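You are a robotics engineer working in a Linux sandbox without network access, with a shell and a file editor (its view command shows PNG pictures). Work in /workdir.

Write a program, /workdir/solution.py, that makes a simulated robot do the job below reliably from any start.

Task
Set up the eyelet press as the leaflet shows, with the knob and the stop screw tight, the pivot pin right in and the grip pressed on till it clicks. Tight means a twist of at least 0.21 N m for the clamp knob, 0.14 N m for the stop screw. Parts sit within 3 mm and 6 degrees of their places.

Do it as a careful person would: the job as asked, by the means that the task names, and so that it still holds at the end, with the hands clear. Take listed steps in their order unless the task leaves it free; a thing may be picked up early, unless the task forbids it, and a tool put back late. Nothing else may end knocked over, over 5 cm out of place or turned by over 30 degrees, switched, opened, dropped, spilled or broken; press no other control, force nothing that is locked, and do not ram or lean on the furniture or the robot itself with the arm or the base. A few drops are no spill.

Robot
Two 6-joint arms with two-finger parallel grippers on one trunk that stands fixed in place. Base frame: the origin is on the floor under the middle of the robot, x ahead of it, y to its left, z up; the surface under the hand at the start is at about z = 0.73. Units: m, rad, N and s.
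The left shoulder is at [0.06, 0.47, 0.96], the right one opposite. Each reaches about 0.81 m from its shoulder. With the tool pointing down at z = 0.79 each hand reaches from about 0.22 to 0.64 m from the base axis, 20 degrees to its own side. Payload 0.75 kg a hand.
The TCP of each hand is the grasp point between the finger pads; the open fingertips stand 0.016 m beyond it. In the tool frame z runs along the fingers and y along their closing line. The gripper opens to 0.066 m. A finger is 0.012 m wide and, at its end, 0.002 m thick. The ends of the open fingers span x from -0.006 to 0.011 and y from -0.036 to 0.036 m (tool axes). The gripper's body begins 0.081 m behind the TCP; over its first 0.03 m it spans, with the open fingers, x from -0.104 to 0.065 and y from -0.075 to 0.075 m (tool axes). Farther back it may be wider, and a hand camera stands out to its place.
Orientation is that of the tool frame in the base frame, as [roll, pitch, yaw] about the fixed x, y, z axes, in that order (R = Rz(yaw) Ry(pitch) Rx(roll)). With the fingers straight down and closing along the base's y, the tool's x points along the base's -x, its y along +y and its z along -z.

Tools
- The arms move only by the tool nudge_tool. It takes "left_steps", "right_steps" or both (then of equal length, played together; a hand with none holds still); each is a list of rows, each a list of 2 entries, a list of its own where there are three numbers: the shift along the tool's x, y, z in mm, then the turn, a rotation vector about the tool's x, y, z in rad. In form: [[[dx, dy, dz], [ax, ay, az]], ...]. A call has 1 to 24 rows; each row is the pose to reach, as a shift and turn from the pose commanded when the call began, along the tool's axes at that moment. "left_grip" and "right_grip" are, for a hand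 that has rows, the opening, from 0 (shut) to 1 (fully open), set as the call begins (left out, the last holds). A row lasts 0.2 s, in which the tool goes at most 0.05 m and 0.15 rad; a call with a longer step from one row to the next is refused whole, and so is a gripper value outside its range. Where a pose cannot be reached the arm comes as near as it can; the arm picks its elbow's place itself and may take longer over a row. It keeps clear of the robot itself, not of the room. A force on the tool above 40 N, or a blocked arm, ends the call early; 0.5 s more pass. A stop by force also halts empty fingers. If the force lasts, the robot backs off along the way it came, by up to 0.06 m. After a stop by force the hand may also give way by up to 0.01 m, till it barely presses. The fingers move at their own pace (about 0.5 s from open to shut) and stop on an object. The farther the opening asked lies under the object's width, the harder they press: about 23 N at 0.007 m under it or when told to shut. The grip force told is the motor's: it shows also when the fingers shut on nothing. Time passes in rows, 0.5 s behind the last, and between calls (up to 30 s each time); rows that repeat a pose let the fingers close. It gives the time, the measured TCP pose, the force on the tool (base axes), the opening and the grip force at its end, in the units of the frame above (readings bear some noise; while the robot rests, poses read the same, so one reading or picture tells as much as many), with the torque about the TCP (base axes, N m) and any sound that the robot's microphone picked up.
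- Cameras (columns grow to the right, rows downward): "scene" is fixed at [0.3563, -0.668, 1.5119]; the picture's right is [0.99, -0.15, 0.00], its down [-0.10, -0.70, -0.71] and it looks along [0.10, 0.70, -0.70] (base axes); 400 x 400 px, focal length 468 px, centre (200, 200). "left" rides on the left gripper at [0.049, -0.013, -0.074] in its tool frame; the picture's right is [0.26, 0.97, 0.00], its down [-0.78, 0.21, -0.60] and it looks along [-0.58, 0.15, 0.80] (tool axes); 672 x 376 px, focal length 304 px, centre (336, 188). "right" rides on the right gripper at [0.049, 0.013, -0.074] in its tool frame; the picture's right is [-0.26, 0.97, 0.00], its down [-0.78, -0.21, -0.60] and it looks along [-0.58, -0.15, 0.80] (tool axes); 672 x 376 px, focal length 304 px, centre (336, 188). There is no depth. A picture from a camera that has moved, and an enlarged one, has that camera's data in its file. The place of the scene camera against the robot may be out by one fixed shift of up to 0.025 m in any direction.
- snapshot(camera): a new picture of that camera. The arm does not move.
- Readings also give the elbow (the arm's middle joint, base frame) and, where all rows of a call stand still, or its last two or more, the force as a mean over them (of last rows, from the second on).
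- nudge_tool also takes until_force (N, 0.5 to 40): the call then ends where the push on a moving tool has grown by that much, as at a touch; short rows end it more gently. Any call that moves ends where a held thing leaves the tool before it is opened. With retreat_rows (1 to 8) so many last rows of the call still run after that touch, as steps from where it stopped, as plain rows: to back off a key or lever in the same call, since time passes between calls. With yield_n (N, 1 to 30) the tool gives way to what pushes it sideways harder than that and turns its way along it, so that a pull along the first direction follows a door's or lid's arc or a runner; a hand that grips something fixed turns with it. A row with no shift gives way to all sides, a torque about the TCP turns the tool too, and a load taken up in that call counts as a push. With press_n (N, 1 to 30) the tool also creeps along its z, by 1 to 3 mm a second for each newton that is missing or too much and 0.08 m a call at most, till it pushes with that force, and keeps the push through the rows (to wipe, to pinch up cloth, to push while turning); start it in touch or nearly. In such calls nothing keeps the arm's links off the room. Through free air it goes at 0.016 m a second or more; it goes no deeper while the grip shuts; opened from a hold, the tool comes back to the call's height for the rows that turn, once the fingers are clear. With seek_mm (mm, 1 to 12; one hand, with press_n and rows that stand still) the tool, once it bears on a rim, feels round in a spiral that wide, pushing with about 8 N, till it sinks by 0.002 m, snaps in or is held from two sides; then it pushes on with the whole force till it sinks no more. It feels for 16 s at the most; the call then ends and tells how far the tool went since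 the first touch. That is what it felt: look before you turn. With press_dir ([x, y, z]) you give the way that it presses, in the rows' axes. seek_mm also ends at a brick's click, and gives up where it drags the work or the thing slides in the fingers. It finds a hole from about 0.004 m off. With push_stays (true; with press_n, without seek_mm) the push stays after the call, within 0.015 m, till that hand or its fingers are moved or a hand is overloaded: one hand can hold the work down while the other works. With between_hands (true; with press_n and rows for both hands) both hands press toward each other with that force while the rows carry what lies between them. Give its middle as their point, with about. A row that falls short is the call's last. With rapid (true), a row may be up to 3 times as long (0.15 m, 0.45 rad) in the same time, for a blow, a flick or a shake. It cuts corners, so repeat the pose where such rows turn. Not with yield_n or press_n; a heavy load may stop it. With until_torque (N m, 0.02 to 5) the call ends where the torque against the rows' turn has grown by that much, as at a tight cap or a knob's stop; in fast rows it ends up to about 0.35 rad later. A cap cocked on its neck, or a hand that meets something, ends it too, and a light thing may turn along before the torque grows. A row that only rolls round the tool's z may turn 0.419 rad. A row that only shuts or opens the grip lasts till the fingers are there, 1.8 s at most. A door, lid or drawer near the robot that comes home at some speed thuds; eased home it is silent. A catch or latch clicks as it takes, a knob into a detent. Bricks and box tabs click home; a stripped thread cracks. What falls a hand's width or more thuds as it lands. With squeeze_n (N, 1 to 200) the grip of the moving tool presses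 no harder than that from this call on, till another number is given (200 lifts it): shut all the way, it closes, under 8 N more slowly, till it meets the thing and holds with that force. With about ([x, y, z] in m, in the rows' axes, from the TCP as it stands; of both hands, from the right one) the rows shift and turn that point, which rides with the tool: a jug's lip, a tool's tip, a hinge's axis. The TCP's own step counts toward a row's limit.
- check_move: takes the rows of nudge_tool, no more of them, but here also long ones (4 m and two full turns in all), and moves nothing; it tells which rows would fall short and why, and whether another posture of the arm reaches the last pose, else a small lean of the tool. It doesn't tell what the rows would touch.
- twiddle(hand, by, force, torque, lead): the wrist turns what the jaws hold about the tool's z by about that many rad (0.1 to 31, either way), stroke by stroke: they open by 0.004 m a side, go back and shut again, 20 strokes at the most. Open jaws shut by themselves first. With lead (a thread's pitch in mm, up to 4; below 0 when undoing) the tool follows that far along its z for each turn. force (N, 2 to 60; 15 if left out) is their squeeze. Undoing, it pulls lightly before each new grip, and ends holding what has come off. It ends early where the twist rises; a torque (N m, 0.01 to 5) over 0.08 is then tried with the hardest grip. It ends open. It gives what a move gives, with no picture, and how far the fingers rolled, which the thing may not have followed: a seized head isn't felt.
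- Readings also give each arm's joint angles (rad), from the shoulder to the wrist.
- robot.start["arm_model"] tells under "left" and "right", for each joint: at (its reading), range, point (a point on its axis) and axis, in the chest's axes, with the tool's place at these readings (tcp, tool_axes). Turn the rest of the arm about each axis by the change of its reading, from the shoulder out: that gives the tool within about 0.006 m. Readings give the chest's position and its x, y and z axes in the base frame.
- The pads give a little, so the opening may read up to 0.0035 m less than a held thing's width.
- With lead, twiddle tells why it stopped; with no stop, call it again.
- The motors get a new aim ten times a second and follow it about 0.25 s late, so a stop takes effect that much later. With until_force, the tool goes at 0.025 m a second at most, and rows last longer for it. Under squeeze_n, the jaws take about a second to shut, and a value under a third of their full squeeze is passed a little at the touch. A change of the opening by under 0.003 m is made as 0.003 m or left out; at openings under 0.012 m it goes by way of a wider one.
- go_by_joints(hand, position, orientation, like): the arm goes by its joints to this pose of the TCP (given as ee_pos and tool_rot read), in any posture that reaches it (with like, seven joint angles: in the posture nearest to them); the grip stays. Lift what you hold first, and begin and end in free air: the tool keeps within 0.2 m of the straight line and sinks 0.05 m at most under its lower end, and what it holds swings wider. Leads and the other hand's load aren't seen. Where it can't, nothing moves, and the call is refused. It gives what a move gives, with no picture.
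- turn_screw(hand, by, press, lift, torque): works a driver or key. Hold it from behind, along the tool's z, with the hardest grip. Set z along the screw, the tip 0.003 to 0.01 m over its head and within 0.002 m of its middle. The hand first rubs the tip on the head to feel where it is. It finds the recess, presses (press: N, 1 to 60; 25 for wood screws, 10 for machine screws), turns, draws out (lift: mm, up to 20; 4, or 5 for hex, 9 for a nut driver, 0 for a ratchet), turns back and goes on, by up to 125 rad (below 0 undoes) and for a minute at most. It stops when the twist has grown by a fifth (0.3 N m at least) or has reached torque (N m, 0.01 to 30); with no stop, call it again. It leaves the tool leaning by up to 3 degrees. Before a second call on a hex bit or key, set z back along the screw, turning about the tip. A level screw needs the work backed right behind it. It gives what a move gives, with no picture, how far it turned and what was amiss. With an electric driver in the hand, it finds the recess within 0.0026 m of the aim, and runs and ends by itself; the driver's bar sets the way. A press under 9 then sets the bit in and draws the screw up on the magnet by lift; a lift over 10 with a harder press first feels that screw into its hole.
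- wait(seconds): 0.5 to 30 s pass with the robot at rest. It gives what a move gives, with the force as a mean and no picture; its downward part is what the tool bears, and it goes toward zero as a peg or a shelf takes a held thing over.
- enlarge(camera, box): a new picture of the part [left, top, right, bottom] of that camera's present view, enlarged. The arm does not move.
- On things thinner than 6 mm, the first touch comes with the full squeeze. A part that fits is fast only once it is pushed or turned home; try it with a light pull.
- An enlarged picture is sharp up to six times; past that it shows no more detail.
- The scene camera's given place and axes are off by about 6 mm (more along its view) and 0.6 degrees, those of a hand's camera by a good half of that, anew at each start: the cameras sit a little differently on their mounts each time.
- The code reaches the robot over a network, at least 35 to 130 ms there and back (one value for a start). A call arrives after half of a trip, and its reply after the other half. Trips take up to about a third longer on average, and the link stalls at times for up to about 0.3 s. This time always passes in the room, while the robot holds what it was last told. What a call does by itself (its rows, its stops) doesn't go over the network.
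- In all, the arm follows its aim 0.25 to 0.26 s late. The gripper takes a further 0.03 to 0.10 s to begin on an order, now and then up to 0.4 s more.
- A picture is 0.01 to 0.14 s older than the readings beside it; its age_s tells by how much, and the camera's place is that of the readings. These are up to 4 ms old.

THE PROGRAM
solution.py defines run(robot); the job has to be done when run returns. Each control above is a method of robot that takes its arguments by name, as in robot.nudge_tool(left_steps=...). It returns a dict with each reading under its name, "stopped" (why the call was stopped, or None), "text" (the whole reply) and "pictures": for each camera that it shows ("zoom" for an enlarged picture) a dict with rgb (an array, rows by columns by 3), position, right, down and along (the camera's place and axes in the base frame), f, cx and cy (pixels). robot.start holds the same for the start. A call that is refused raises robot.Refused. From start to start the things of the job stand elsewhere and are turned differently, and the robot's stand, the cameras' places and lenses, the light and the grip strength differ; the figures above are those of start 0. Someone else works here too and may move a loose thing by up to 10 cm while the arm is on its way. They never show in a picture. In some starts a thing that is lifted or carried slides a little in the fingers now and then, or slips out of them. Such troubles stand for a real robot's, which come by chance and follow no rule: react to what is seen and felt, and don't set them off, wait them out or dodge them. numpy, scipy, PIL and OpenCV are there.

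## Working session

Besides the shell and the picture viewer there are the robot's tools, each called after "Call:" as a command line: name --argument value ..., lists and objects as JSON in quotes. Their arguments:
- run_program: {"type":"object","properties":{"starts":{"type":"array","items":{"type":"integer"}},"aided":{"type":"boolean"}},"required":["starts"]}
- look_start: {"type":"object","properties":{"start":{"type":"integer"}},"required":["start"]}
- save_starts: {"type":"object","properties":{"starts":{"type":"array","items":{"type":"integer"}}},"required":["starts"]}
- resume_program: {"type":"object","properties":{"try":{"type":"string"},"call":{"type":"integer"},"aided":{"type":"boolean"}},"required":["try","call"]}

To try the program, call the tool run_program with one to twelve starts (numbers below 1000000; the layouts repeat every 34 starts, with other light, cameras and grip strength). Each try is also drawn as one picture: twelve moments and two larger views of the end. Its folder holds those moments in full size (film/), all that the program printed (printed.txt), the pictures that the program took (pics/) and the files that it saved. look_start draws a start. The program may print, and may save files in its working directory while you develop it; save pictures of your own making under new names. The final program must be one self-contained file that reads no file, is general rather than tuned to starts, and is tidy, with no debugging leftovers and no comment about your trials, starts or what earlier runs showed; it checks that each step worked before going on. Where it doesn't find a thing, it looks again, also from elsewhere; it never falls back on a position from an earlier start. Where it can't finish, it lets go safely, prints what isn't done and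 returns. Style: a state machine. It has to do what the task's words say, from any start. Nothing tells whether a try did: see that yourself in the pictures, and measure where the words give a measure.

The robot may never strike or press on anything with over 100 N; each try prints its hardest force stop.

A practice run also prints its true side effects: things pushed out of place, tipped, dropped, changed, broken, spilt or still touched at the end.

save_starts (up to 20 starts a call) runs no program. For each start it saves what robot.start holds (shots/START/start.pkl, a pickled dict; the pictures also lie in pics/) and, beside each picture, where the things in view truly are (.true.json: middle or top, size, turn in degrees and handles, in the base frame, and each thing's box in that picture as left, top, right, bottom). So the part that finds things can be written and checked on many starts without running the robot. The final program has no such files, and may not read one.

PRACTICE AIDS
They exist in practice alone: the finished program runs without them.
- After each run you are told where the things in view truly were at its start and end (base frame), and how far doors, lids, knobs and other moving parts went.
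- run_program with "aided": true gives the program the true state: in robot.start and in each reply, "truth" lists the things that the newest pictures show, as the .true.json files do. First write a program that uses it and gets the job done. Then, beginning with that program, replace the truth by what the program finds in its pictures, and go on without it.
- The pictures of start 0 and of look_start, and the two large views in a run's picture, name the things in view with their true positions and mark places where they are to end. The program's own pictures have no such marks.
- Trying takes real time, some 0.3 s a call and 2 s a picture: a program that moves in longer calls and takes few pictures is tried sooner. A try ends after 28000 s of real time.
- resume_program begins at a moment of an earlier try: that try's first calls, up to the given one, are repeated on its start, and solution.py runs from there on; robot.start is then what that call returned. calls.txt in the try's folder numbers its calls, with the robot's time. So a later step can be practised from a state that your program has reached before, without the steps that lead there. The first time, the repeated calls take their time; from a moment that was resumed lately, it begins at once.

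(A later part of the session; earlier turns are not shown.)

```bash
cd /workdir; cat src/g_arm.py src/j_hold.py
```

```text
# -------------------------------------------------------------------- arms

OPEN, EMPTY = 0.066, 0.0025
PINCH = np.array([0.002, 0, 0.008])
PARKED = np.array([-0.5, -0.5, 2.0, 0.0, 1.6, 0.0])
# A joint rests off its command by: a constant, a share of its load, its friction, and friction that grows with the load.
LAG = np.array([[0, 0, 4, 0], [4, 2.6, 11, 1.4], [0, 2.2, 4, 1.8], [0, 8, 4.5, 3], [0, 6, 6, 2], [0, 0, 5, 0]]) * MM
LAG_SPREAD = np.array([[1, 0, 1, 0], [3, 0.7, 3, 0.4], [4, 1.5, 3, 0.8], [1, 3, 1, 2], [1, 4, 1, 2], [1, 1, 1, 1]]) * MM
STIFFNESS = np.array([90, 135, 200, 40, 80, 14])
LAG_NOISE = np.array([1.3, 1.7, 2.2, 3.5, 3.0, 3.5]) * MM
MASSES = {"shoe": 0.2, "ram": 0.15, "lever": 0.2}


class Trouble(Exception):
    """A step did not go as planned."""


def joint_load(hand, q, held):
    """Torque about each joint of the arm's weight and that of the part it holds, if any."""
    P, axes, T = joint_frames(hand, q)
    lumps = [(2, 0.8, 0.3 * P[1] + 0.7 * P[2]), (3, 0.75, (P[2] + P[4]) / 2), (5, 0.12, P[4] + 0.045 * T[:3, 2]),
             (6, 0.7, apply(T, (-0.012, 0, -0.11)))]
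    if held:
        lumps.append((6, MASSES.get(held[0], 0.03), middle(held[0], T @ held[1])))
    torque = np.zeros(6)
    for last, mass, centre in lumps:
        torque[:last] += 9.81 * mass * np.cross(centre - P[:last], axes[:last])[:, 2]
    return torque


class Arm:
    """One arm. It is told true joint angles and leads its soft joints by as much as they lag."""

    def __init__(self, robot, hand, calibration, held):
        self.robot, self.hand, self.calibration, self.held = robot, hand, calibration, held
        self.lag, self.doubt = LAG.copy(), np.array([np.diag(s ** 2) for s in LAG_SPREAD])
        self.way, self.command, self.opening, self.told, self.heard = np.zeros(6), None, OPEN, OPEN, ""
        self.read(robot.start)
        self.aim, self.stated_mount, self.looks, self.drift = self.q, CAMERA[hand], 0, np.zeros(3)

    def read(self, reply):
        self.reply, self.width = reply, round(float(reply[self.hand + "_grip_width"]), 4)
        R = Rotation.from_euler("xyz", reply[self.hand + "_tool_rot"]).as_matrix()
        self.q, self.stated = np.delete(reply[self.hand + "_joint angles"], 2), pose(R, reply[self.hand + "_ee_pos"])
        self.read_pose(self.stated)
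        self.heard += " ".join(line for line in reply.get("text", "").splitlines() if line.startswith("heard"))

    def clicked(self):
        return "snap" in self.heard or "click" in self.heard

    def read_pose(self, T):
        q = inverse(self.hand, T, self.q)
        if q is not None and np.abs(q - self.q).max() < 0.2:
            self.q = q

    def read_camera(self, picture):
        """Takes a later reading of the arm from the camera's pose that is stated with a picture."""
        axes = np.c_[picture["right"], picture["down"], picture["along"]]
        camera, self.looks = pose(Rotation.from_matrix(axes).as_matrix(), picture["position"]), self.looks + 1
        self.stated_mount = blend(self.stated_mount, inv(self.stated) @ camera, 1 / self.looks)
        self.read_pose(camera @ inv(self.stated_mount))

    def angles(self):
        return self.calibration.true_angles(self.hand, self.q)

    def tool(self):
        return forward(self.hand, self.angles())

    def camera(self):
        return self.tool() @ self.calibration.mount[self.hand]

    def lag_terms(self, q, way):
        load = joint_load(self.hand, q, self.held.get(self.hand))
        return np.c_[np.ones(6), load, -way, -way * np.abs(load)]

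    def at_ease(self):
        """The command under which the arm stays where it is and presses on nothing."""
        return self.q - (self.lag_terms(self.q, np.zeros(6)) * self.lag).sum(1)

    def reset(self):
        """Sets the motors' command outright, as it is not known at first or after a move that fell short."""
        self.command = self.at_ease()
        T = forward(self.hand, self.command)
        try:
            self.read(self.robot.go_by_joints(hand=self.hand, position=T[:3, 3].tolist(), like=np.insert(self.command, 2, 0).tolist(),
                                              orientation=Rotation.from_matrix(T[:3, :3]).as_euler("xyz").tolist()))
        except self.robot.Refused:
            self.command = self.q
        self.aim, self.way = self.q, np.zeros(6)

    def relax(self):
        self.send([self.at_ease()])
        self.aim, self.way = self.q, np.zeros(6)

    def send(self, commands, **options):
        """Plays motor commands as rows, once the fingers have moved; tells why they were cut short, if they were."""
        poses, last = [self.command] * int(self.opening != self.told), self.command
        self.told = self.opening
        for command in commands:
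            d, w = gap(forward(self.hand, last), forward(self.hand, command))
            n = int(max(norm(d) / 0.045, norm(w) / 0.135)) + 1
            poses += list(np.linspace(last, command, n + 1)[1:])
            last = command
        for first in range(0, len(poses), 24):
            back, batch = inv(forward(self.hand, self.command)), poses[first:first + 24]
            steps = [back @ forward(self.hand, q) for q in batch]
            rows = [[(T[:3, 3] / MM).tolist(), rotvec(T[:3, :3]).tolist()] for T in steps]
            self.read(self.robot.nudge_tool(**{self.hand + "_steps": rows, self.hand + "_grip": self.opening / OPEN}, **options))
            self.command = batch[-1]
            reason = self.reply["stopped"] or "out of reach" in self.reply["text"] and "a pose was out of reach"
            if reason:
                self.reset()
                return reason
        return None

    def follow(self, path, pace=0.035, free=True, push=(0, 0, 0), **options):
        """Goes through true postures, so far a row; a free move, one that touches nothing, teaches the lag."""
        start = self.q if free else self.aim
        commands, last = [], start
        for posture in path:
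            posture = self.calibration.motor_angles(self.hand, posture)
            n = int(norm((posture - last) * LEVERS) / pace) + 1
            for q in np.linspace(last, posture, n + 1)[1:]:
                way = np.clip(self.way + (posture - last) / n / LAG_NOISE, -1, 1)
                if np.abs(way - self.way)[:3].max() > 1 and norm(posture - last) / n > 0.006:
                    here = q - (posture - last) / n
                    commands.append(here - (self.lag_terms(here, 0.8 * way) * self.lag).sum(1))
                self.way = way
                commands.append(q - (self.lag_terms(q, way) * self.lag).sum(1))
            last = posture
        points, axes, T = joint_frames(self.hand, last)
        commands = list(commands + np.dot(push, twists(points, axes, apply(T, PINCH))[:3]) / STIFFNESS)
        end, self.aim = commands.pop(), last
        before = commands[-1] if commands else self.command
        reason = self.send(commands + [before + (end - before) * s for s in (0.6, 0.88, 1, 1)], **options)
        if free and not reason and norm(gap(forward(self.hand, self.q), T)[0]) > 0.022:
            reason = "it ended far from its aim"
            self.reset()
        if free and reason:
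            raise Trouble("the " + self.hand + " arm was stopped: " + reason.split("): ")[-1].split(";")[0])
        if free:
            self.learn(norm(last - start))
        return reason

    def learn(self, travel):
        terms = self.lag_terms(self.q, self.way)
        for j in range(6):
            self.doubt[j, 0, 0] += (LAG_SPREAD[j, 0] * (0.35 + min(travel, 1))) ** 2
            gain = self.doubt[j] @ terms[j] / (terms[j] @ self.doubt[j] @ terms[j] + LAG_NOISE[j] ** 2)
            self.lag[j] += gain * np.clip(self.q[j] - self.aim[j], -0.015, 0.015)
            self.doubt[j] -= np.outer(gain, terms[j] @ self.doubt[j])
        self.lag = np.clip(self.lag, LAG - 5 * LAG_SPREAD, LAG + 5 * LAG_SPREAD)

    def postures(self, poses, start=None):
        """True joint angles along straight lines through the poses."""
        q = self.calibration.true_angles(self.hand, self.aim) if start is None else start
        path, last = [], forward(self.hand, q)
        for T in poses:
            d, w = gap(last, T)
            n = int(max(norm(d) / 0.015, norm(w) / 0.1)) + 1
            for i in range(1, n + 1):
                ahead = inverse(self.hand, blend(last, T, i / n), q)
                if ahead is None or np.abs(ahead - q).max() > 0.9 or not comfortable(ahead, -0.08):
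                    raise Trouble("the " + self.hand + " arm cannot follow a line")
                path.append(q := ahead)
            last = T
        return path

    def line(self, *poses, pace=0.008, free=True, **options):
        return self.follow(self.postures(poses, self.angles() if free else None), pace, free, **options)

    def settle(self, T, point=(0, 0, 0.008), limit=0.0006, tries=5):
        """Repeats a move until a point of the tool is within limit (one, or one for each base axis) of its place."""
        for _ in range(tries):
            if norm((apply(T, point) - apply(self.tool(), point)) / limit) < 1 and norm(gap(T, self.tool())[1]) < DEG:
                return
            self.line(T)

    def grip(self, opening, squeeze=200):
        self.opening = min(opening, OPEN)
        self.send([self.command], squeeze_n=squeeze)


# --------------------------------------------------------- choosing a grasp

class Seat:
    """A part's place in the press's frame, what it goes into and which way, and where (mm before the place) it does so."""

    def __init__(self, host, R, place, way, entry, rim, release=0, hands=HANDS):
        self.host, self.T, self.way, self.hands = host, pose(R, np.multiply(place, MM)), unit(way), hands
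        self.entry, self.rim, self.release = entry * MM, rim * MM, release * MM

    def before(self, frame, distance):
        return frame @ shifted(self.T, -self.way * distance)


NOTCH = 7.5
FORWARD = rot(-EZ * 90 * DEG) @ LEVEL
SEATS = {"shoe": Seat("press", None, (0.4, 0, 14.3), EX, 58.5, 53.4), "die": Seat("shoe", None, (0.4, 0, 14.2), -EZ, 13.3, 9.8, 1),
         "knob": Seat("shoe", None, (-59.85, 0, 5.6), -EZ, 22, 18, 15.5), "screw": Seat("press", None, (0, -38, 111), -EZ, 13, 9, 5.2),
         "spring": Seat("press", None, (0, 0, 120), -EZ, 7, 3), "ram": Seat("press", None, (0, 0, 46), -EZ, 106, 100),
         "lever": Seat("press", FORWARD, (0, 44, 164), (0, 1, -0.17), 29, 24, hands=["right"]),
         "pin": Seat("press", rot(EZ * math.pi) @ LEVEL, (14.5, 44, 164), EX, 33, 29, 8, hands=["left"]),
         "grip": Seat("lever", FORWARD, (0, -95.5, 164), EY, 38, 33.3, 18.5)}
# Where each part may be pinched: how far along it (mm), its width there (mm), and the cost of that choice.
PINCHES = {"shoe": [(-50, 29.8, 0), (-60, 29.8, 2), (-35, 29.8, 0), (-20, 29.8, 1)],
           "die": [(15, 22, 0), (17.5, 22, 0.5), (12, 22, 1.5), (4, 12.3, 4)],
           "knob": [(32.5, 27.2, 0), (35.5, 27.2, 1.5), (29, 27.2, 2), (11, 5.4, 7)],
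           "screw": [(28, 21.2, 0), (31, 21.2, 2), (15, 10.5, 5)], "spring": [(17, 21.5, 0)],
           "ram": [(105, 26, 0), (70, 13.9, 4)], "lever": [(78, 12.1, 0), (92, 12.1, 3), (82, 15.3, 1), (95, 15.3, 2)],
           "pin": [(39.5, 17.8, 0), (43, 17.8, 1.5)], "grip": [(31, 21.3, 0), (42, 21.3, 2)]}
REARS = {"shoe": pose(rot(-EY * 90 * DEG), (-0.086, 0, 0.005)), "pin": pose(None, (0, 0, 0.047)), "grip": pose(None, (0, 0, 0.064))}
END_ON = {"shoe": 0, "spring": 0, "die": 1, "lever": 20}
DEPTHS = {"shoe": (13,), "lever": (7, 11.5, 13.5)}


class Hold:
    """A way to hold a part: the part's pose G in the tool's frame, and its width between the fingers.

    A hold that is only planned has to leave some leeway, since it will come out a little differently.
    """

    def __init__(self, G, width, cost=0.0, firm=False, planned=True):
        self.G, self.width, self.cost, self.firm = G, width, cost, firm
        self.slack, self.least = (0.0, 0.001) if planned else (-0.05, -0.0003)


@lru_cache(maxsize=None)
def holds(name):
    """The ways to pinch a part; those in which the hand's camera misses its leading end, or sees it end on, cost more."""
    found = []
    for (along, width, cost), lean in itertools.product(PINCHES[name], [*range(-170, 171, 10)] + [-55, 55] * (name == "die")):
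        for depth, yaw in itertools.product(DEPTHS.get(name, (7, 11.5)), (0,) if name in TURNED else (0, math.pi)):
            R, pinch = tool_axes(yaw, lean * DEG), np.array([0, 0, along], float)
            if name == "lever":
                R = rot(EZ * 90 * DEG * (width > 13)) @ LEVEL @ R
            if name == "shoe":
                pinch = np.array([along, 0, 3.5 * math.cos(lean * DEG) + 5.6 * abs(math.sin(lean * DEG)) + 2.9])
            G = inv(pose(R, (pinch - R @ (2.2, 0, depth)) * MM))
            balls = hand_balls("left", round(width) + 2)
            gaps = SHAPES[name].distance(apply(inv(G), balls[:, :3])) - balls[:, 3] + 0.0025 * (balls[:, 3] > 0.0025)
            if (name in TURNED or abs(lean) <= 70) and gaps.min() > 0:
                tip = apply(inv(CAMERA["left"]), G[:3, 3] + G[:3, 0] * 0.02 * (name == "shoe"))
                aspect = math.acos(abs(unit(PINCH - CAMERA["left"][:3, 3]) @ G[:3, 2])) / DEG
                blind = 4 * (abs(tip[1]) > 0.55 * tip[2]) + np.interp(aspect, (12, 25), (END_ON.get(name, 5), 0))
                ideal = 70 if name in ("pin", "grip") else 0
                found.append(Hold(G, width * MM, cost + blind + 0.2 * (depth - 7) + ((abs(lean) - ideal) / 70) ** 2,
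                                  cost == 0 and depth == 7 and abs(lean) <= 70))
    return found


def flipped(T):
    """The spring's pose, end for end."""
    return T @ pose(rot(EX * math.pi), (0, 0, 0.026))


def alike(name, T, step=15):
    """All the poses in which a part looks the same as in T."""
    if name not in TURNED:
        return [T] + [spun(T, math.pi)] * (name == "lever")
    R = rot(EZ * heading(T[:3, 2])) @ rot(EY * math.acos(np.clip(T[2, 2], -1, 1)))
    poses = [pose(R @ rot(EZ * spin * DEG), T[:3, 3]) for spin in np.arange(0, 360, step)]
    return poses + [flipped(P) for P in poses if name == "spring"]


def matched(name, T, like):
    """Of the poses in which a part looks the same as in T, the one nearest to another."""
    if name not in TURNED:
        return min(alike(name, T), key=lambda P: norm(gap(P, like)[1]))
    if name == "spring" and T[:3, 2] @ like[:3, 2] < 0:
        T = flipped(T)
    return pose(rot(swing(like[:3, 2], T[:3, 2])) @ like[:3, :3], T[:3, 3])


def squared(name, G):
    """A round part's pose in the tool's frame, spun so that its y lies along the fingers' closing line."""
    x = unit(np.cross(EY, G[:3, 2]))
    return pose(np.c_[x, np.cross(G[:3, 2], x), G[:3, 2]], G[:3, 3]) if name in TURNED else G


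class Place:
    """A pose P of a part, the shifts by which it gets clear, the hands that may serve it and how far their jaws may slant.

    A part that is let go there comes to rest at the place that it settles to. The rival is where the other arm will be.
    The rolls are the angles by which closing jaws may turn the part about its length, and turn is how far it is to be screwed in.
    """

    def __init__(self, P, exits, hands=HANDS, slant=0.1, seated=False, goal=False, settles=None, rival=None, rolls=(0,), turn=0):
        self.P, self.exits, self.hands, self.slant, self.rival, self.rolls = P, exits, hands, slant, rival, rolls
        self.seated, self.goal, self.settles, self.turn = seated, goal or seated, settles or self, turn


class Stance:
    """The tool's pose T where a hand takes a part from a place or leaves it there."""

    def __init__(self, hand, hold, T, place, roll=0.0):
        self.hand, self.hold, self.T, self.place, self.roll = hand, hold, T, place, roll
        self.q = inverse(hand, T)
        self.cost = strain(self.q, hold.slack) + (0 if place.seated else 8 * T[2, 1] ** 2) + 60 * roll ** 2
        self.checked, self.opening, self.back = False, OPEN, EZ

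    def screwed(self, angle):
        """The stance after the part has been turned clockwise."""
        return Stance(self.hand, self.hold, turned(self.T, -EZ * angle, self.place.P[:3, 3]), self.place)

    def passage(self, space, shifts, width):
        """The worst cost met when the tool is shifted so."""
        worst, last, slack = 0.0, self.q, self.hold.slack
        for d in shifts:
            q = inverse(self.hand, shifted(self.T, d))
            if not comfortable(q, slack) or np.abs(q - last).max() > 0.8:
                return math.inf
            worst, last = max(worst, space.crowding(q, width, self.hold.least) + strain(q, slack) - strain(self.q, slack)), q
            if worst == math.inf:
                break
        return worst

    def check(self, space):
        """Adds the cost of nearby things, and settles how wide the fingers open and how the empty hand comes and goes."""
        self.checked, space = True, copy.copy(space)
        space.rival, space.unbrushed = space.rival or self.place.rival, self.place.seated and SHAPES["press"]
        extra, self.opening = min((space.crowding(self.q, self.hold.width + play, self.hold.least) + cost, self.hold.width + play)
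                                  for play, cost in ((0.02, 0), (0.012, 0.5), (0.007, 2)))
        if extra < math.inf:
            ways = [(-self.T[:3, 2], 0), (unit(EZ - self.T[:3, 1] * self.T[2, 1]), 0.7)]
            coming, self.back = min(((self.passage(space, np.outer((0.012, 0.03, 0.06), way), self.opening) + cost, way)
                                     for way, cost in ways), key=lambda option: option[0])
            stops = [np.zeros(3)] + self.place.exits
            shifts = [d for a, b in zip(stops, stops[1:]) for d in np.linspace(a, b, int(norm(b - a) / 0.025) + 2)]
            extra += (coming + self.passage(space, shifts, self.hold.width)) / 2
            if self.place.turn:
                extra += self.screwed(self.place.turn).passage(space, stops[:1], self.opening) / 2
        self.cost += extra
        if self.place.seated:
            self.cost += max(self.cost - 5, 0)


def cheapest_chain(name, places, spaces, held=None):
    """The cost and the stances, taking and leaving by turns, that bring a part from the first place, or a hand, to a goal.

    Stances are checked against the surroundings only when they come into question.
    """
    grips = [held] * bool(held) + [(hand, hold) for hand in spaces for hold in holds(name)]
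    table = {}
    for i, place in enumerate(places):
        poses = np.array([spun(A, roll) for A in alike(name, place.P) for roll in place.rolls])
        for k, (hand, hold) in enumerate(grips):
            served = hand in place.hands and (place.settles is place or hold.width < 0.014)
            tools = poses[:len(poses) * served] @ inv(hold.G)
            slant = max(place.slant, 0.8 if held and k == 0 else 0)
            fit = np.flatnonzero((tools[:, 2, 2] < (0.2 if place.seated else -0.3)) & (np.abs(tools[:, 2, 1]) < slant))
            table[i, k] = sorted((Stance(hand, hold, tools[n], place, place.rolls[n % len(place.rolls)]) for n in fit),
                                 key=lambda stance: stance.cost)
    onward = np.array([math.inf if place.goal else 0 for place in places])
    source = [places.index(place.settles) for place in places]
    costs = np.array([[table[i, k][0].cost if table[i, k] else math.inf for k in range(len(grips))] for i in range(len(places))])
    fees = np.array([hold.cost + 7 for _, hold in grips])
    while True:
        in_hand = [np.r_[0, np.full(len(grips) - 1, math.inf)] if held else costs[0] + fees]
        lying = [(in_hand[0] + costs).min(1)]
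        for _ in range(3):
            in_hand.append(((lying[-1] + onward)[:, None] + costs[source]).min(0) + fees)
            lying.append((in_hand[-1] + costs).min(1))
        total, moves, place = min((lying[n][i], n, i) for n in range(4) for i in np.flatnonzero(onward))
        if total == math.inf:
            return total, []
        cells = []
        for n in range(moves, -1, -1):
            k = (in_hand[n] + costs[place]).argmin()
            cells.append((place, k))
            place = (lying[n - 1] + onward + costs[source, k]).argmin() if n else 0
            cells += [(source[place], k)] * bool(n or not held)
        cell = next((cell for cell in cells[-1:] + cells if not table[cell][0].checked), None)
        if cell is None:
            return total, [table[cell][0] for cell in cells[::-1]]
        table[cell][0].check(spaces[grips[cell[1]][0]])
        table[cell].sort(key=lambda stance: stance.cost)
        costs[cell] = table[cell][0].cost


def best_sweep(name, P, spaces):
    """The stances, in clockwise order, of the longest easy stroke that turns a part which stands at P."""
    best = (math.inf, [])
    for hand, hold in [(hand, hold) for hand in spaces for hold in holds(name) if hold.firm]:
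        ring = [Stance(hand, hold, A @ inv(hold.G), Place(P, [], seated=True)) for A in alike(name, P, NOTCH)[::-1]]
        costs = [s.cost + spaces[hand].crowding(s.q, hold.width + 0.012) if s.cost < best[0] else math.inf for s in ring]
        for first in range(len(ring)):
            worst = costs[first]
            for n in range(1, 19):
                last, worst = (first + n) % len(ring), max(worst, costs[(first + n) % len(ring)])
                if worst == math.inf or np.abs(ring[last].q - ring[last - 1].q).max() > 0.5:
                    break
                cost = worst + 4 * (1 + hold.G[2, 2]) + 70 / n
                if cost < best[0]:
                    best = (cost, (ring * 2)[first:first + n + 1])
    return best[1]


def best_poke(name, P, spaces):
    """The easiest stance in which shut fingertips bear on the rear end of a part that sits at P."""
    rear, options = P @ REARS[name], []
    place = Place(rear, [rear[:3, 2] * 0.015], seated=True)
    for hand, lean in itertools.product(spaces, range(-60, 61, 15)):
        R = tool_axes(0, lean * DEG)
        tip = np.array([2.6 + 4.9 * np.sign(lean), 0, 16.2]) * MM
        hold = Hold(inv(pose(R, -R @ tip)), 0)
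        for stance in [Stance(hand, hold, A @ inv(hold.G), place) for A in alike("pin", rear)]:
            if stance.cost < math.inf:
                cost = stance.cost + stance.passage(spaces[hand], [np.zeros(3)] + place.exits, 0) + 2 * (lean / 60) ** 2
                options += [(-cost, stance)] * bool(cost < math.inf)
    return next(iter(best_of(options, 1)), None)
```

```bash
cd /workdir; cat src/k_work.py
```

```text
# ------------------------------------------------------------------ handling

LIFT = EZ * 0.035
# The lever stays in its place only once the pin is in, so the two hands fit them together.
MATES = {"lever": "pin", "pin": "lever"}
# The least twist that counts as tight, the threads' pitch, and how far above its seat a thread catches.
TWISTS, PITCH, THREAD = {"knob": 0.21, "screw": 0.14}, 0.001, 0.0061
# The tilts in which a part may be put down on the bench.
LAID = {"shoe": (0,), "die": (0, 62), "knob": (90, 180), "screw": (90, 180), "spring": (0, 90), "ram": (86,), "lever": (90,),
        "pin": (85, 180), "grip": (90,)}


class Handler(Cell):
    """Takes parts up and puts them down."""

    def __init__(self, robot):
        super().__init__(robot)
        self.placed, self.trodden, self.last_seen, self.booked = set(), np.zeros((0, 2)), {}, {}
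        self.brush, self.pickups = collections.Counter(), {}

    def holder(self, name):
        return next((hand for hand, (held, _) in self.held.items() if held == name), None)

    def frame(self, name):
        """The press's pose as it is implied by what a part goes into."""
        host, press = SEATS[name].host, self.calibration.press
        if host not in self.placed:
            return press
        return matched(host, self.things[host], press @ SEATS[host].T) @ inv(SEATS[host].T)

    def ground(self):
        """The edges of the stretch of bench on which things have been seen to stand."""
        corners = [apply(T, np.vstack(SHAPES[n].pieces)[::3])[:, :2] for n, T in self.things.items() if n in RESTS]
        corners += [self.trodden, apply(self.calibration.press, [(-0.2, -0.12, 0), (-0.2, 0.25, 0), (0.05, 0, 0)])[:, :2]]
        hull = ConvexHull(np.vstack(corners))
        self.trodden = hull.points[hull.vertices]
        return hull.equations

    def stations(self, name, count, goal, drop):
        """Places where a part may be put down: at so many clear spots for each hand, and as many for both."""
        edges, shape = self.ground(), SHAPES[name]
        taken = self.obstacles([name])
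        if name != "shoe" and "shoe" not in self.placed:
            taken.append((SHAPES["shoe"], shifted(SEATS["shoe"].before(self.calibration.press, 0.08), -EZ * 0.014)))

        def room(P):
            inside = -(P[:, :2] @ edges[:, :2].T + edges[:, 2]).max(1)
            return np.min([s.distance(apply(inv(T), P)) for s, T in taken] + [3 * inside + 0.06], axis=0)

        cells = np.array([(x, y, BENCH_Z + 0.005) for x in np.arange(0.28, 0.62, 0.01) for y in np.arange(-0.4, 0.45, 0.01)])
        tight = np.maximum(0.07 + shape.radius - room(cells), 0) ** 2 * 40 + np.maximum(0.33 - cells[:, 0], 0)
        tight += 2 * np.maximum(-0.15 - apply(inv(self.calibration.press), cells)[:, 0], 0)
        reach = [np.abs(np.linalg.norm((cells - SHOULDER[hand])[:, :2], axis=1) - 0.42) for hand in HANDS]
        turns = [rot(EZ * yaw * DEG) @ rot(EY * tilt * DEG) for tilt in LAID[name] + (100,) * (name == "die" and count > 1)
                 for yaw in range(0, 360, 30 if tilt % 180 or name == "shoe" else 360)]
        places = []
        for far in (reach + [np.maximum(*reach)]) * count:
            spot = cells[(tight + far).argmin()]
            tight += 10 * (np.linalg.norm(cells - spot, axis=1) < 0.055)
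            for R in turns:
                if room(apply(laid(name, R, spot), shape.P[::len(shape.P) // 60])).min() > 0.008:
                    places.append(Place(shifted(laid(name, R, spot), EZ * drop), [LIFT], goal=goal))
                    for roll in (-1, 1) * (name == "lever" and not goal):
                        places.append(Place(laid(name, R @ rot(EZ * roll * 90 * DEG), spot), [LIFT]))
                        tipped = shifted(laid(name, R @ rot(EZ * roll * 52 * DEG), spot), EZ * 0.005)
                        places.append(Place(tipped, [LIFT], slant=0.8, settles=places[-1]))
        return places

    def spaces(self, name, *without):
        """The free space of each hand that is at liberty to handle a part."""
        rival = self.steadying and self.body(self.steadying)
        return {hand: Space(hand, self.obstacles((name,) + without), OPEN, None, rival, self.brush[name])
                for hand in HANDS if self.held.get(hand, [name])[0] == name}

    def way_back(self, name):
        """The shift that takes a part out of its seat, or None if it is not in there."""
        seat, frame = SEATS[name], self.frame(name)
        way, d = frame[:3, :3] @ seat.way, gap(matched(name, self.things[name], frame @ seat.T), frame @ seat.T)[0]
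        return way * (d @ way - seat.entry) if -0.004 < d @ way < seat.rim and norm(np.cross(d, way)) < 0.004 else None

    def resting_place(self, name):
        """Where a part lies. It leaves its seat the way it came, and near the press it is lifted no higher than need be."""
        T = self.things[name]
        if self.way_back(name) is not None:
            return Place(T, [self.way_back(name)], slant=0.75)
        cramped = SHAPES["press"].distance(apply(inv(self.calibration.press), [middle(name, T)]))[0] < 0.03
        lift = EZ * 0.05 if name == "ram" else EZ * (0.022 if name == "knob" else 0.013) if cramped else LIFT
        return Place(T, [lift], slant=0.75, rolls=np.array([0, -8, 8, -15, 15] if name == "lever" else [0]) * DEG)

    def plan(self, name, aside=False, without=(), drop=0.0):
        """Stances that bring a part to its seat, or only out of the way; more places on the bench are tried as need be."""
        frame, seat = self.frame(name), SEATS[name]
        hand = self.holder(name)
        held = hand and (hand, Hold(squared(name, self.held[hand][1]), self.arms[hand].width + 0.001, planned=False))
        spaces = self.spaces(name, *without)
        out, chain = frame[:3, :3] @ seat.way * (seat.release - seat.entry), []
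        for count in (0, 1, 4):
            places = [] if held else [self.resting_place(name)]
            places += self.stations(name, count, aside, drop)
            if not aside:
                places.append(Place(seat.before(frame, seat.release), [out] + [out + EZ * 0.02] * (name == "shoe"), seat.hands,
                                    slant=2, seated=True, rival=self.booked.get(MATES.get(name)), turn=8 * DEG * (name == "screw")))
            if any(place.goal for place in places):
                cost, chain = cheapest_chain(name, places, spaces, held)
                if cost < (18, 36)[count > 0] - 8 * bool(held):
                    break
        if chain and name in MATES and not aside:
            last = chain[-1]
            self.booked[name] = body_balls(last.hand, last.q, last.opening)
        return chain

    def plan_past_others(self, name):
        """A part and its stances: this one, or first a loose one that lies on it, in its way in or in the hands' way."""
        seat, frame = SEATS[name], self.frame(name)
        loose = [other for other in SEATS if other in self.things and other != name and other not in self.placed]
        swept = [(seat.before(frame, d), 0.004) for d in np.linspace(0, seat.entry, 4)]
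        if name in self.things:
            swept += [(shifted(self.things[name], EZ * rise), 0.0015) for rise in (0.005, 0.015)]

        def clearance(other):
            P = apply(self.things[other], SHAPES[other].P[::9])
            return min(SHAPES[name].distance(apply(inv(T), P)).min() - margin for T, margin in swept)

        loose.sort(key=clearance)
        for other in itertools.takewhile(lambda other: clearance(other) < 0, loose):
            if chain := self.plan(other, aside=True):
                return other, chain
        own = self.plan(name)
        if not own or max(stance.cost for stance in own) > 12:
            near = [other for other in loose if clearance(other) < 0.09]
            for other in near:
                easier = self.plan(name, without=[other] if own else near)
                if easier and (not own or max(stance.cost for stance in easier) < 8) and (chain := self.plan(other, aside=True)):
                    return other, chain
        return name, own

    def make_room(self, name):
        """Lets the fingers brush what is near a part; a part that lies close to the assumed backdrop shows that it is farther off."""
        self.brush[name] = min(self.brush[name] + 0.0015, 0.006)
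        zone = self.things["backdrop"]
        if name in self.things and SHAPES["backdrop"].distance(apply(inv(zone), [middle(name, self.things[name])]))[0] < 0.05:
            self.things["backdrop"] = zone @ pose(None, (0.025, 0, -0.012))

    def aimed(self, name, stance):
        """The tool's pose for a stance, by the latest sight of the part, which has to agree with the plan."""
        T = matched(name, spun(self.things[name], stance.roll), stance.T @ stance.hold.G) @ inv(stance.hold.G)
        if norm(gap(T, stance.T)[0]) > 0.006 or norm(gap(T, stance.T)[1]) > 10 * DEG:
            raise Trouble("the " + name + " lies otherwise than was thought")
        return T

    def forget(self, name):
        self.last_seen[name] = self.things.pop(name)
        self.certainty.pop(name, None)

    def refresh(self, hand, name):
        """Looks closely at a resting part. If it is gone it is forgotten, and so is a board that has gone with it."""
        if self.sharpen(hand, name):
            return
        for board in [board for board in BOARDS if board in self.things]:
            under = [(SHAPES[board], self.things[board])]
            load = [part for part in SEATS if part in self.things and floor_under(middle(part, self.things[part]), under) > BENCH_Z]
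            if name in load and not self.sharpen(hand, board):
                for thing in set(load + [board]) - {name}:
                    self.forget(thing)
        self.forget(name)
        raise Trouble("the " + name + " is not where it was")

    def view_afresh(self, hand, name):
        if name == "lever" or not self.in_sight(hand, name):
            self.visit(hand, middle(name, self.things[name]), 0.17 + SHAPES[name].radius, without=[name])
        self.refresh(hand, name)

    def seize(self, name, stance):
        """Comes to a part in two stages, looking at each, and grips it; gives the tool's pose."""
        hand, arm, T = stance.hand, self.arms[stance.hand], stance.T
        self.park(OTHER[hand])
        self.withdraw(hand)
        arm.opening = OPEN
        if name == "lever":
            self.view_afresh(hand, name)
            self.aimed(name, stance)
        self.travel(hand, inverse(hand, shifted(T, stance.back * 0.06)))
        self.way_out[hand] = (T, stance.back * 0.06, stance.opening)
        for distance in (0.024, 0):
            if self.in_sight(hand, name):
                self.refresh(hand, name)
            T = self.aimed(name, stance)
            arm.opening = stance.opening
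            arm.line(shifted(T, stance.back * (distance + 0.002)))
        arm.settle(T, PINCH, (0.0015, 0.0015, 0.001))
        note("at part", (inv(T) @ arm.tool())[:3, 3] / MM)
        before = inv(arm.tool()) @ spun(self.things[name], stance.roll)
        arm.grip(0)
        note("gripped", name, arm.width / MM, arm.reply[hand + "_finger_force"])
        if abs(arm.width - stance.hold.width) > 0.005:
            raise Trouble("the fingers missed the " + name)
        self.held[hand] = (name, shifted(before, EY * (middle(name, stance.hold.G) - middle(name, before))[1]))
        self.pickups[name] = Stance(hand, stance.hold, T, Place(self.things.pop(name), stance.place.exits))
        self.pickups[name].opening, self.pickups[name].back = stance.opening, stance.back
        del self.way_out[hand]
        return T

    def take(self, name, stance):
        """Lifts a part; if it has to be taken again, another hold will be preferred."""
        stance.hold.cost += 1.5
        T = self.seize(name, stance)
        self.way_out[stance.hand] = (T, stance.place.exits[0], stance.opening)
        self.withdraw(stance.hand)
        self.check_held(stance.hand)

    def check_grip(self, hand):
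        """Makes sure, by an arm's last readings, that neither hand has lost its part."""
        for holder, (name, _) in self.held.items():
            if self.arms[hand].reply[holder + "_grip_width"] < EMPTY:
                raise Trouble("the " + name + " has slipped out")

    def check_held(self, hand, view=None):
        """Makes sure that a part is still in the fingers, and measures how it sits there."""
        self.check_grip(hand)
        if not self.inspect(hand, view):
            raise Trouble("the " + self.held[hand][0] + " is not made out in the fingers")

    def let_go(self, stance):
        """Opens the fingers and draws the hand away."""
        arm = self.arms[stance.hand]
        self.park(OTHER[stance.hand])
        name, G = self.held.pop(stance.hand)
        self.things[name] = arm.tool() @ G
        self.certainty.pop(name, None)
        self.way_out[stance.hand] = (arm.tool(), stance.back * 0.06, stance.opening)
        self.withdraw(stance.hand)

    def carried(self, hand, P, like):
        """The tool's pose, near like, that gives the held part the pose P."""
        name, G = self.held[hand]
        return matched(name, P, like @ G) @ inv(G)

    def put(self, stance):
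        """Lays the held part on the bench."""
        hand, arm, P = stance.hand, self.arms[stance.hand], stance.T @ stance.hold.G
        name = self.held[hand][0]
        self.park(OTHER[hand])
        self.travel(hand, inverse(hand, shifted(stance.T, stance.place.exits[-1])))
        self.check_grip(hand)
        self.inspect(hand)
        T = self.carried(hand, P, stance.T)
        self.way_out[hand] = (T, LIFT, stance.opening)
        arm.line(shifted(T, EZ * 0.004))
        arm.line(shifted(T, -EZ * 0.0005), pace=0.003, free=False)
        self.let_go(stance)
        self.things[name] = matched(name, stance.place.settles.P, self.things[name])
        self.view_afresh(hand, name)
```

```bash
cd /workdir; cat src/l_fit.py src/m_secure.py
```

```text
# ------------------------------------------------------------------- fitting

COARSE_TO_FINE = (14, 8, 5, 3, 2, 1.5)
BLOCKED = 0.0028
# From so far above its seat the ram slides down by itself, whereas it would jam if it were drawn out.
GUIDED = 0.065
# The lever goes in nose down, clear of the ram.
DIP = 3 * DEG


class Fitter(Handler):
    """Brings parts into their seats."""

    def __init__(self, robot):
        super().__init__(robot)
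        self.drift_doubt, self.at_seat, self.watched, self.stances = np.eye(3), None, None, {}

    def target(self, stance, distance):
        """The tool's pose that holds the part so far before its seat.

        An arm that bears down on a rim skids away from its shoulder, so a part is lowered a little to the near side of its hole.
        """
        name = self.held[stance.hand][0]
        seat, frame = SEATS[name], self.frame(name)
        P = seat.before(frame, distance)
        T = self.carried(stance.hand, turned(P, frame[:3, 0] * -DIP * (name == "lever"), P[:3, 3]), stance.T)
        skid = unit((T[:3, 3] - SHOULDER[stance.hand]) * (1, 1, 0)) * -seat.way[2] * 0.0008 * (distance > seat.rim - 0.0046)
        return shifted(T, self.arms[stance.hand].drift - skid)

    def misfit(self, hand):
        """How far the held part is from its seat: along its way in, and across it."""
        name, G = self.held[hand]
        frame, seat = self.frame(name), SEATS[name]
        way, place = frame[:3, :3] @ seat.way, shifted(frame @ seat.T, self.arms[hand].drift)
        d = gap(matched(name, self.arms[hand].tool() @ G, place), place)[0]
        return d @ way, d - way * (d @ way)

    def fit_near(self, eye, view, name, T, point):
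        """Fits a thing whose turn is known well in an enlarged picture; gives a point's shift and its covariance."""
        shape, prior, others = SHAPES[name], pinned(spread(0.0015, 0.006), T, point), self.screens(eye, [name])
        fit = max((fit_edges(shape, T, [view], prior, others, widths) for widths in (COARSE_TO_FINE, COARSE_TO_FINE[2:])), key=merit)
        if merit(fit) < 0.62:
            swung = slid(view.crop(point, 0.06, 2500), shape, T, 18, others)[1]
            again = fit_edges(shape, shifted(T, apply(swung @ inv(T), point) - point), [view], prior, others, COARSE_TO_FINE[1:])
            fit = again if merit(again) > max(merit(fit) + 0.1, 0.55) else fit
        ray = point - view.T[:3, 3]
        cover = fit.doubt(point, 0.006) + np.outer(ray, ray) * 0.01 ** 2 + np.eye(3) * 0.0001 ** 2
        shift = apply(fit.T @ inv(T), point) - point
        note("  near", eye, name, merit(fit), fit.count, shift @ self.calibration.press[:3, :3] / MM, np.sqrt(np.diag(cover)) / MM)
        show("near_" + name, view, [(shape, fit.T)], others)
        return (shift, cover) if merit(fit) > 0.4 and view.inside(view.project(point)[0]) else (np.zeros(3), np.eye(3))

    def gauge_lever(self, hand, view):
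        """Finds in a side view how far the lever sticks out of the fingers, which that hand's own camera cannot tell."""
        tool, others = self.arms[hand].tool(), self.screens(OTHER[hand], ["lever"])
        T = tool @ self.held[hand][1]
        fits = [fit_edges(SHAPES["lever"], shifted(T, T[:3, 2] * d * MM), [view], spread(0.002, 0.01), others, (6, 4, 2.5, 1.5), most=300)
                for d in range(-21, 22, 3)]
        fit = max(fits, key=lambda f: merit(f) - 3 * norm(gap(T, f.T)[0]))
        note("gauge", merit(fit), fit.count, gap(T, fit.T)[0] @ T[:3, :3] / MM, np.round([merit(f) for f in fits], 2))
        show("gauge", view, [(SHAPES["lever"], fit.T)], others)
        if merit(fit) > 0.5:
            self.held[hand] = ("lever", inv(tool) @ shifted(T, T[:3, 2] * (gap(T, fit.T)[0] @ T[:3, 2])))

    def gauge_tilt(self, hand, view):
        """Finds in a side view how far a part has swung between the fingers, which its own camera misses if it sees it end on."""
        tool, (name, G) = self.arms[hand].tool(), self.held[hand]
        shape, others, pinch = SHAPES[name], self.screens(OTHER[hand], [name]), apply(tool, PINCH)
        starts = [turned(tool @ G, tool[:3, 1] * a * DEG, pinch) for a in sorted(range(-36, 37, 6), key=abs)]
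        prior = spread(0.0015, (0.01, 0.06, 0.01), tool[:3, :3])
        fits = [fit_edges(shape, T, [view], pinned(prior, T, pinch), others, (5, 3, 2, 1.5), most=300) for T in starts]
        fit = max(fits, key=merit)
        angle = swing((tool @ G)[:3, 2], fit.T[:3, 2]) @ tool[:3, 1]
        note("gauge tilt", merit(fit), merit(fits[0]), fit.count, angle / DEG)
        show("gauge", view, [(shape, fit.T)], others)
        if merit(fit) > 0.6 and abs(angle) > 3 * DEG:
            self.held[hand] = (name, turned(G, EY * angle, PINCH))
            self.check_held(hand)

    def sight_seat(self, hand, eye):
        """Sees a held part and its seat in one picture, and so learns how far the arm's readings drift from the truth."""
        arm, (name, G) = self.arms[hand], self.held[hand]
        seat, frame = SEATS[name], self.frame(name)
        mouth, centre = seat.before(frame, seat.rim)[:3, 3], middle(name, arm.tool() @ G)
        view = self.look(eye, (mouth + centre) / 2, max(0.036, norm(mouth - centre) / 2 + 0.02))
        if eye == hand:
            self.check_held(hand, view)
        elif not self.sight_press(eye, [self.look(eye), view]):
            return
        elif name == "lever":
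            self.gauge_lever(hand, view.crop(mouth, 0.045, 2500))
        elif name in TWISTS:
            self.gauge_tilt(hand, view.crop(centre, 0.045, 3000))
        T = arm.tool() @ self.held[hand][1]
        host, host_doubt = self.fit_near(eye, view, seat.host, self.things.get(seat.host, self.calibration.press), mouth)
        part, part_doubt = self.fit_near(eye, view, name, T, matched(name, T, frame @ seat.T)[:3, 3])
        news, noise = host - part - arm.drift, host_doubt + part_doubt
        doubt = self.drift_doubt * max(1, news @ np.linalg.solve(self.drift_doubt + noise, news) / 3)
        gain = doubt @ np.linalg.inv(doubt + noise)
        arm.drift, self.drift_doubt = arm.drift + gain @ news, doubt - gain @ doubt + np.eye(3) * 0.0002 ** 2
        note("drift", arm.drift @ frame[:3, :3] / MM, "off", -self.misfit(hand)[1] @ frame[:3, :3] / MM)

    def broadside(self, hand, name, point):
        """The side from which a hand can well look across a part's way in."""
        side = unit((SHOULDER[hand] - point) * (1, 1, 0)) + 0.65 * EZ
        way = self.frame(name)[:3, :3] @ SEATS[name].way * (1, 1, 0)
        return side - 0.8 * way * (side @ way)

    def watch(self, hand):
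        """Brings the other hand's camera to where it sees the held part's way in from another side."""
        name, other = self.held[hand][0], OTHER[hand]
        mouth = SEATS[name].before(self.frame(name), SEATS[name].entry + 0.004)[:3, 3]
        return other != self.steadying and self.visit(other, mouth, 0.17, self.broadside(other, name, mouth), without=[name], room=0.03)

    def check_room(self, stance):
        """Makes sure that the hand still has room at the seat after the part has swung between its fingers."""
        hand, T = stance.hand, self.target(stance, SEATS[self.held[stance.hand][0]].release)
        q, space = inverse(hand, T), self.spaces(self.held[hand][0])[hand]
        if norm(gap(T, stance.T)[1]) > 4 * DEG and (q is None or space.crowding(q, self.arms[hand].width, -0.0015) == math.inf):
            raise Trouble("the " + self.held[hand][0] + " has shifted in the fingers")

    def line_up(self, stance, attempt):
        """Holds the part right before its seat; later attempts try to either side, where the cameras leave the most doubt."""
        hand, arm, name = stance.hand, self.arms[stance.hand], self.held[stance.hand][0]
        arm.drift, self.drift_doubt = np.zeros(3), np.eye(3) * 0.001 ** 2
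        self.sight_seat(hand, hand)
        if self.watched is None and (attempt or name == "lever" or np.trace(self.drift_doubt) > 0.0015 ** 2):
            self.watched = self.watch(hand)
        if self.watched:
            self.sight_seat(hand, OTHER[hand])
        way = self.frame(name)[:3, :3] @ SEATS[name].way
        across = np.eye(3) - np.outer(way, way)
        sizes, axes = np.linalg.eigh(across @ self.drift_doubt @ across)
        outward = axes[:, -1] * np.sign(axes[:, -1] @ (stance.T[:3, 3] - SHOULDER[hand]))
        arm.drift = arm.drift + outward * (-1) ** (attempt + 1) * math.sqrt(attempt // 2 * sizes[-1] * 0.7)
        arm.drift = arm.drift + across @ self.rng.normal(size=3) * 0.0001 * max(attempt - 3, 0)
        self.check_room(stance)
        arm.settle(self.target(stance, SEATS[name].entry), self.held[hand][1][:3, 3], 0.0009, 3)

    def push(self, stance, distance, force=0.0):
        """Moves the held part toward a place on its way in, leaning on it with a force; tells whether the arm was stopped."""
        arm, name = self.arms[stance.hand], self.held[stance.hand][0]
        way = self.frame(name)[:3, :3] @ SEATS[name].way
        stopped = arm.line(self.target(stance, distance), free=False, pace=0.004, push=way * force)
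        along, across = self.misfit(stance.hand)
        note("step", distance / MM, force, along / MM, -across @ self.calibration.press[:3, :3] / MM)
        self.check_grip(stance.hand)
        if along < distance + BLOCKED:
            arm.drift = arm.drift - 0.3 * across * (1, 1, name != "lever")
        return bool(stopped)

    def advance(self, stance):
        """Moves a lined-up part in by steps, a little harder where it sticks; tells whether it went straight in."""
        arm, name = self.arms[stance.hand], self.held[stance.hand][0]
        last, lined_up = SEATS[name].release - 0.002, arm.drift
        first = max(SEATS[name].rim - 0.0045, last)
        for distance in np.linspace(first, last, math.ceil((first - last) / 0.009) + 1):
            forces = {"spring": (0,), "knob": (0, 1.5), "lever": (0,) if distance == first else (0, 3), "pin": (0, 4, 7)}
            for force in forces.get(name, (0, 4)):
                if self.push(stance, distance, force) or norm(arm.drift - lined_up) > 0.0025:
                    return False
                if self.misfit(stance.hand)[0] < max(distance, last + 0.0017) + BLOCKED:
                    break
            else:
                return False
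        return True

    def centre_knob(self, stance):
        """Brings the knob, and the shoe's hole in which it hangs, right over the thread, so that it can drop in by itself.

        A knob that meets its thread off centre jumps into line and knocks the die out of the shoe.
        """
        hand, arm, press, thread = stance.hand, self.arms[stance.hand], self.calibration.press, SEATS["knob"].T[:3, 3]
        prior, hover = spread((0.003, 0.001, 0.0002), (0.002, 0.002, 0.02), press[:3, :3]), 0.013
        for attempt in range(30):
            views = [self.look(hand, apply(press, (-0.04, 0, 0.02)), 0.055)]
            self.check_held(hand, views[0])
            foot = fit_edges(SHAPES["press"], press, views, spread(0.002, 0.005), self.screens(hand, ["press"]), COARSE_TO_FINE[1:]).T
            shoe = fit_edges(SHAPES["shoe"], foot @ SEATS["shoe"].T, views, prior, self.screens(hand, ["shoe"]), COARSE_TO_FINE[1:])
            hole = (apply(shoe.T, (-0.06, 0, 0)) - apply(foot, thread)) * (1, 1, 0) * (merit(shoe) > 0.4)
            tip = (arm.tool() @ self.held[hand][1])[:3, 3] - apply(foot, thread) - EZ * hover
            note("centre", merit(shoe), hole @ press[:3, :3] / MM, tip @ press[:3, :3] / MM)
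            if max(norm(tip[:2]), norm(hole) - 0.0005) < 0.00042 + 0.000015 * attempt:
                return stance
            arm.drift = arm.drift - 0.35 * (tip + hole / 2 * (norm(hole) > 0.0009))
            T = self.target(stance, hover)
            arm.line(shifted(T, EZ * 0.002), T, free=False, pace=0.004)
        return None

    def catch(self, stance):
        """Gives a screw a short turn in the mouth of its thread; gives the stance after it if a light pull shows that it has caught."""
        hand, space = stance.hand, self.spaces(self.held[stance.hand][0])[stance.hand]
        for angle in (24, 15, 8):
            after = stance.screwed(angle * DEG)
            if after.cost < math.inf:
                after.check(space)
            if after.cost < stance.cost + 4:
                break
        else:
            after.opening, after.back = stance.opening, stance.back
        self.push(after, THREAD - 0.0018)
        height = self.misfit(hand)[0]
        self.push(after, height + 0.0036)
        self.check_held(hand)
        if not THREAD - 0.0025 < self.misfit(hand)[0] < height + 0.0014:
            return None
        self.push(after, height)
        return after

    def cradle(self, stance, depth=0.0005):
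        """Brings the lever's nose down to the floor between the cheeks and so deep to their back; there its eye lines up with their holes."""
        hand, arm, lead = stance.hand, self.arms[stance.hand], np.zeros(3)
        way = self.calibration.press[:3, :3] @ SEATS["lever"].way
        for attempt in range(12):
            self.check_held(hand)
            along, across = self.misfit(hand)
            left = way * along + across + self.calibration.press[:3, 1] * depth
            note("cradle", -left @ self.calibration.press[:3, :3] / MM)
            if max(left @ way - depth / 2, abs(left[2])) < 0.0007 + 0.0001 * attempt:
                return stance
            lead += 0.4 * np.clip(left, -0.0015, 0.0015) * bool(attempt)
            arm.line(shifted(self.target(stance, 0), lead + self.calibration.press[:3, 1] * depth), free=False, pace=0.004)
        return stance

    def insert(self, stance):
        """Lines a held part up by sight and moves it in, anew whenever it meets the rim; gives the stance in which it ends."""
        hand, arm, name = stance.hand, self.arms[stance.hand], self.held[stance.hand][0]
        seat, self.watched, depths = SEATS[name], None, itertools.cycle((0.001, 0.0025, -0.001, 0.004))
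        finish = {"knob": self.centre_knob, "screw": self.catch, "lever": self.cradle}.get(name, lambda same: same)
        arm.drift, arm.heard = np.zeros(3), ""
        self.park(OTHER[hand])
        self.travel(hand, inverse(hand, shifted(stance.T, stance.place.exits[-1])))
        self.sight_press(hand, [self.look(hand)])
        self.check_held(hand)
        self.check_room(stance)
        arm.line(self.target(stance, seat.entry))
        self.way_out[hand], self.at_seat = (stance.T, stance.place.exits[0], stance.opening), name
        for attempt in range(10):
            self.line_up(stance, attempt)
            if self.advance(stance) and (after := finish(stance)):
                return after
            along = self.misfit(hand)[0]
            if name == "ram" and along < GUIDED:
                return stance
            arm.line(shifted(arm.tool(), self.frame(name)[:3, :3] @ seat.way * (along - seat.entry)), free=False, pace=0.006)
            if self.steadying and along < seat.rim - 0.005:
                self.cradle(self.stances["lever"], next(depths))
        raise Trouble("the " + name + " does not go in")


# ------------------------------------------------------ checking and securing

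class Finisher(Fitter):
    """Checks parts that are in their seats, and drives them home."""

    def shortfall(self, name):
        """How far a part in its seat still has to go."""
        return (SEATS[name].T[:3, 3] - apply(inv(self.frame(name)), self.things[name][:3, 3])) @ SEATS[name].way

    def fit_seated(self, hand, name, views, least, within=math.inf):
        """Fits a part on the line of its way in; tells whether it is there, straight and within so much of its seat."""
        shape, seat, frame, others = SHAPES[name], SEATS[name], self.frame(name), self.screens(hand, [name])
        turn = (0.005, 0.005, 0.015) if name == "shoe" else (0.03, 0.03, 0.6 if name in SPINS else 0.03)
        prior = spread(0.0003 if name == "lever" else 0.0008 + 0.004 * np.abs(seat.way), turn, frame[:3, :3])
        rough = views[-1].crop(middle(name, frame @ seat.T), shape.radius + 0.025, 2200)
        distances = (0,) if name == "lever" else (0, 0.003, 0.006, 0.009, self.shortfall(name))
        starts = [spun(seat.before(frame, d), a * DEG) for d in distances if d < within for a in SPINS.get(name, (0,))]
        fits = [(fit_edges(shape, T, [rough], prior, others, (4, 3, 2), most=300), T) for T in starts]
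        fit, start = max(fits, key=lambda pair: pair[0].support)
        fit = fit_edges(shape, fit.T, views, prior, others, (3, 2, 1.3), start)
        off = gap(frame @ seat.T, fit.T)[0] @ frame[:3, :3]
        astray = max(norm(np.cross(off, seat.way)), off @ seat.way)
        straight = astray < 0.003 and norm(swing(start[:3, 2], fit.T[:3, 2])) < 6 * DEG
        there = merit(fit) > least and straight and -off @ seat.way < within
        note("seated", name, merit(fit), fit.count, off / MM, swing(start[:3, 2], fit.T[:3, 2]) / DEG, colour_share(name, fit.T, views[-1], self.neutral[hand]))
        show("seated_" + name, views[-1], [(shape, fit.T)], others)
        if there:
            self.things[name] = fit.T
        return there

    def measure(self, name, hand, within):
        """Sees a part and the press in the same pictures, from other sides if need be; tells whether it is in its seat."""
        seat = SEATS[name]
        place = self.frame(name) @ seat.T
        spot = apply(place, (-0.05, 0, 0.012) if name == "shoe" else EZ * PINCHES[name][0][0] * MM)
        for eye in [eye for eye in (hand, OTHER[hand], hand) if eye != self.steadying]:
            side = self.broadside(eye, name, spot) + self.rng.normal(size=3) * 0.1
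            self.park(OTHER[eye])
            if self.visit(eye, spot, 0.18 + SHAPES[name].radius / 2, side, without=SEATS, room=0.025):
                views = [self.look(eye), self.look(eye, middle(name, place), SHAPES[name].radius + 0.025)]
                framed = self.sight_press(eye, views) and (seat.host == "press" or self.fit_seated(eye, seat.host, views, 0.4))
                if framed and self.fit_seated(eye, name, views, 0.54, within):
                    return True
        return False

    def stroke(self, sweep, height, squeeze):
        """Grips a head, turns it through a sweep, opens and turns back; tells the turns made and the twist felt at their end."""
        hand, arm = sweep[0].hand, self.arms[sweep[0].hand]
        path = arm.postures([shifted(stance.T, EZ * height) for stance in sweep])
        arm.opening = 0
        arm.follow(path[1:], pace=1, free=False, push=-EZ, squeeze_n=squeeze)
        reached = int(np.argmin([norm(q - arm.angles()) for q in path]))
        twist = (arm.reply[hand + "_torque"] + np.cross(gap(sweep[0].place.P, arm.tool())[0], arm.reply[hand + "_ft_force"]))[2]
        note("stroke", height / MM, reached, len(path) - 1, arm.width / MM, twist, arm.reply[hand + "_torque"][2], arm.reply[hand + "_ft_force"])
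        if abs(arm.width - sweep[0].hold.width) > 0.005:
            raise Trouble("the fingers missed the head that they were to turn")
        arm.opening = sweep[0].opening
        arm.follow(path[max(reached - 1, 0)::-1], pace=1, squeeze_n=200)
        return reached / (len(path) - 1) * (len(sweep) - 1) * NOTCH / 360, twist

    def tighten(self, name):
        """Runs a thread down with a grip that slips before it strips; tells whether the twist grew by as much as is asked."""
        sweep = best_sweep(name, self.calibration.press @ SEATS[name].T, self.spaces(name))
        if not sweep:
            raise Trouble("there is no way to turn the " + name)
        hand, arm, height = sweep[0].hand, self.arms[sweep[0].hand], self.shortfall(name)
        height = THREAD if height > THREAD - 0.002 else height
        T = shifted(sweep[0].T, EZ * height)
        self.park(OTHER[hand])
        self.withdraw(hand)
        arm.opening = sweep[0].opening = sweep[0].hold.width + 0.012
        self.travel(hand, inverse(hand, shifted(T, -T[:3, 2] * 0.04)))
        self.sight_press(hand, [self.look(hand)])
        self.way_out[hand] = (T, -T[:3, 2] * 0.04, arm.opening)
        arm.settle(T, PINCH, 0.001)
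        loose, felt = [0.1], 0
        while height > (-0.3 if felt > 1 else -1.5) * PITCH:
            turns, twist = self.stroke(sweep, max(height, 0), 22 if height > PITCH else 30)
            height -= max(turns, 0.05) * PITCH
            if height > PITCH:
                loose.append(twist)
            else:
                felt += twist - np.median(loose) > TWISTS[name]
        self.withdraw(hand)
        return felt > 0

    def poke(self, name, forces):
        """Presses a part home with shut fingertips, harder and harder; tells whether it clicked."""
        stance = best_poke(name, self.things[name], self.spaces(name))
        if stance is None:
            self.make_room(name)
            return False
        hand, arm, out = stance.hand, self.arms[stance.hand], stance.place.exits[0]
        self.park(OTHER[hand])
        self.withdraw(hand)
        arm.opening = 0
        self.travel(hand, inverse(hand, shifted(stance.T, out)))
        self.way_out[hand] = (stance.T, out, 0)
        arm.settle(shifted(stance.T, unit(out) * 0.003), limit=0.001)
        T, arm.heard = shifted(stance.T, -unit(out) * self.shortfall(name)), ""
        aim = T
        for force in forces:
            stopped = arm.line(aim, free=False, pace=0.003, push=-unit(out) * force)
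            stray = gap(arm.tool(), T)[0]
            note("poke", force, -stray @ self.calibration.press[:3, :3] / MM, np.array(arm.reply[hand + "_ft_force"]) @ self.calibration.press[:3, :3])
            if stopped or arm.clicked() or norm(stray) > 0.007:
                break
            aim = shifted(aim, stray - unit(out) * (stray @ unit(out)))
        arm.relax()
        self.withdraw(hand)
        return arm.clicked()
```

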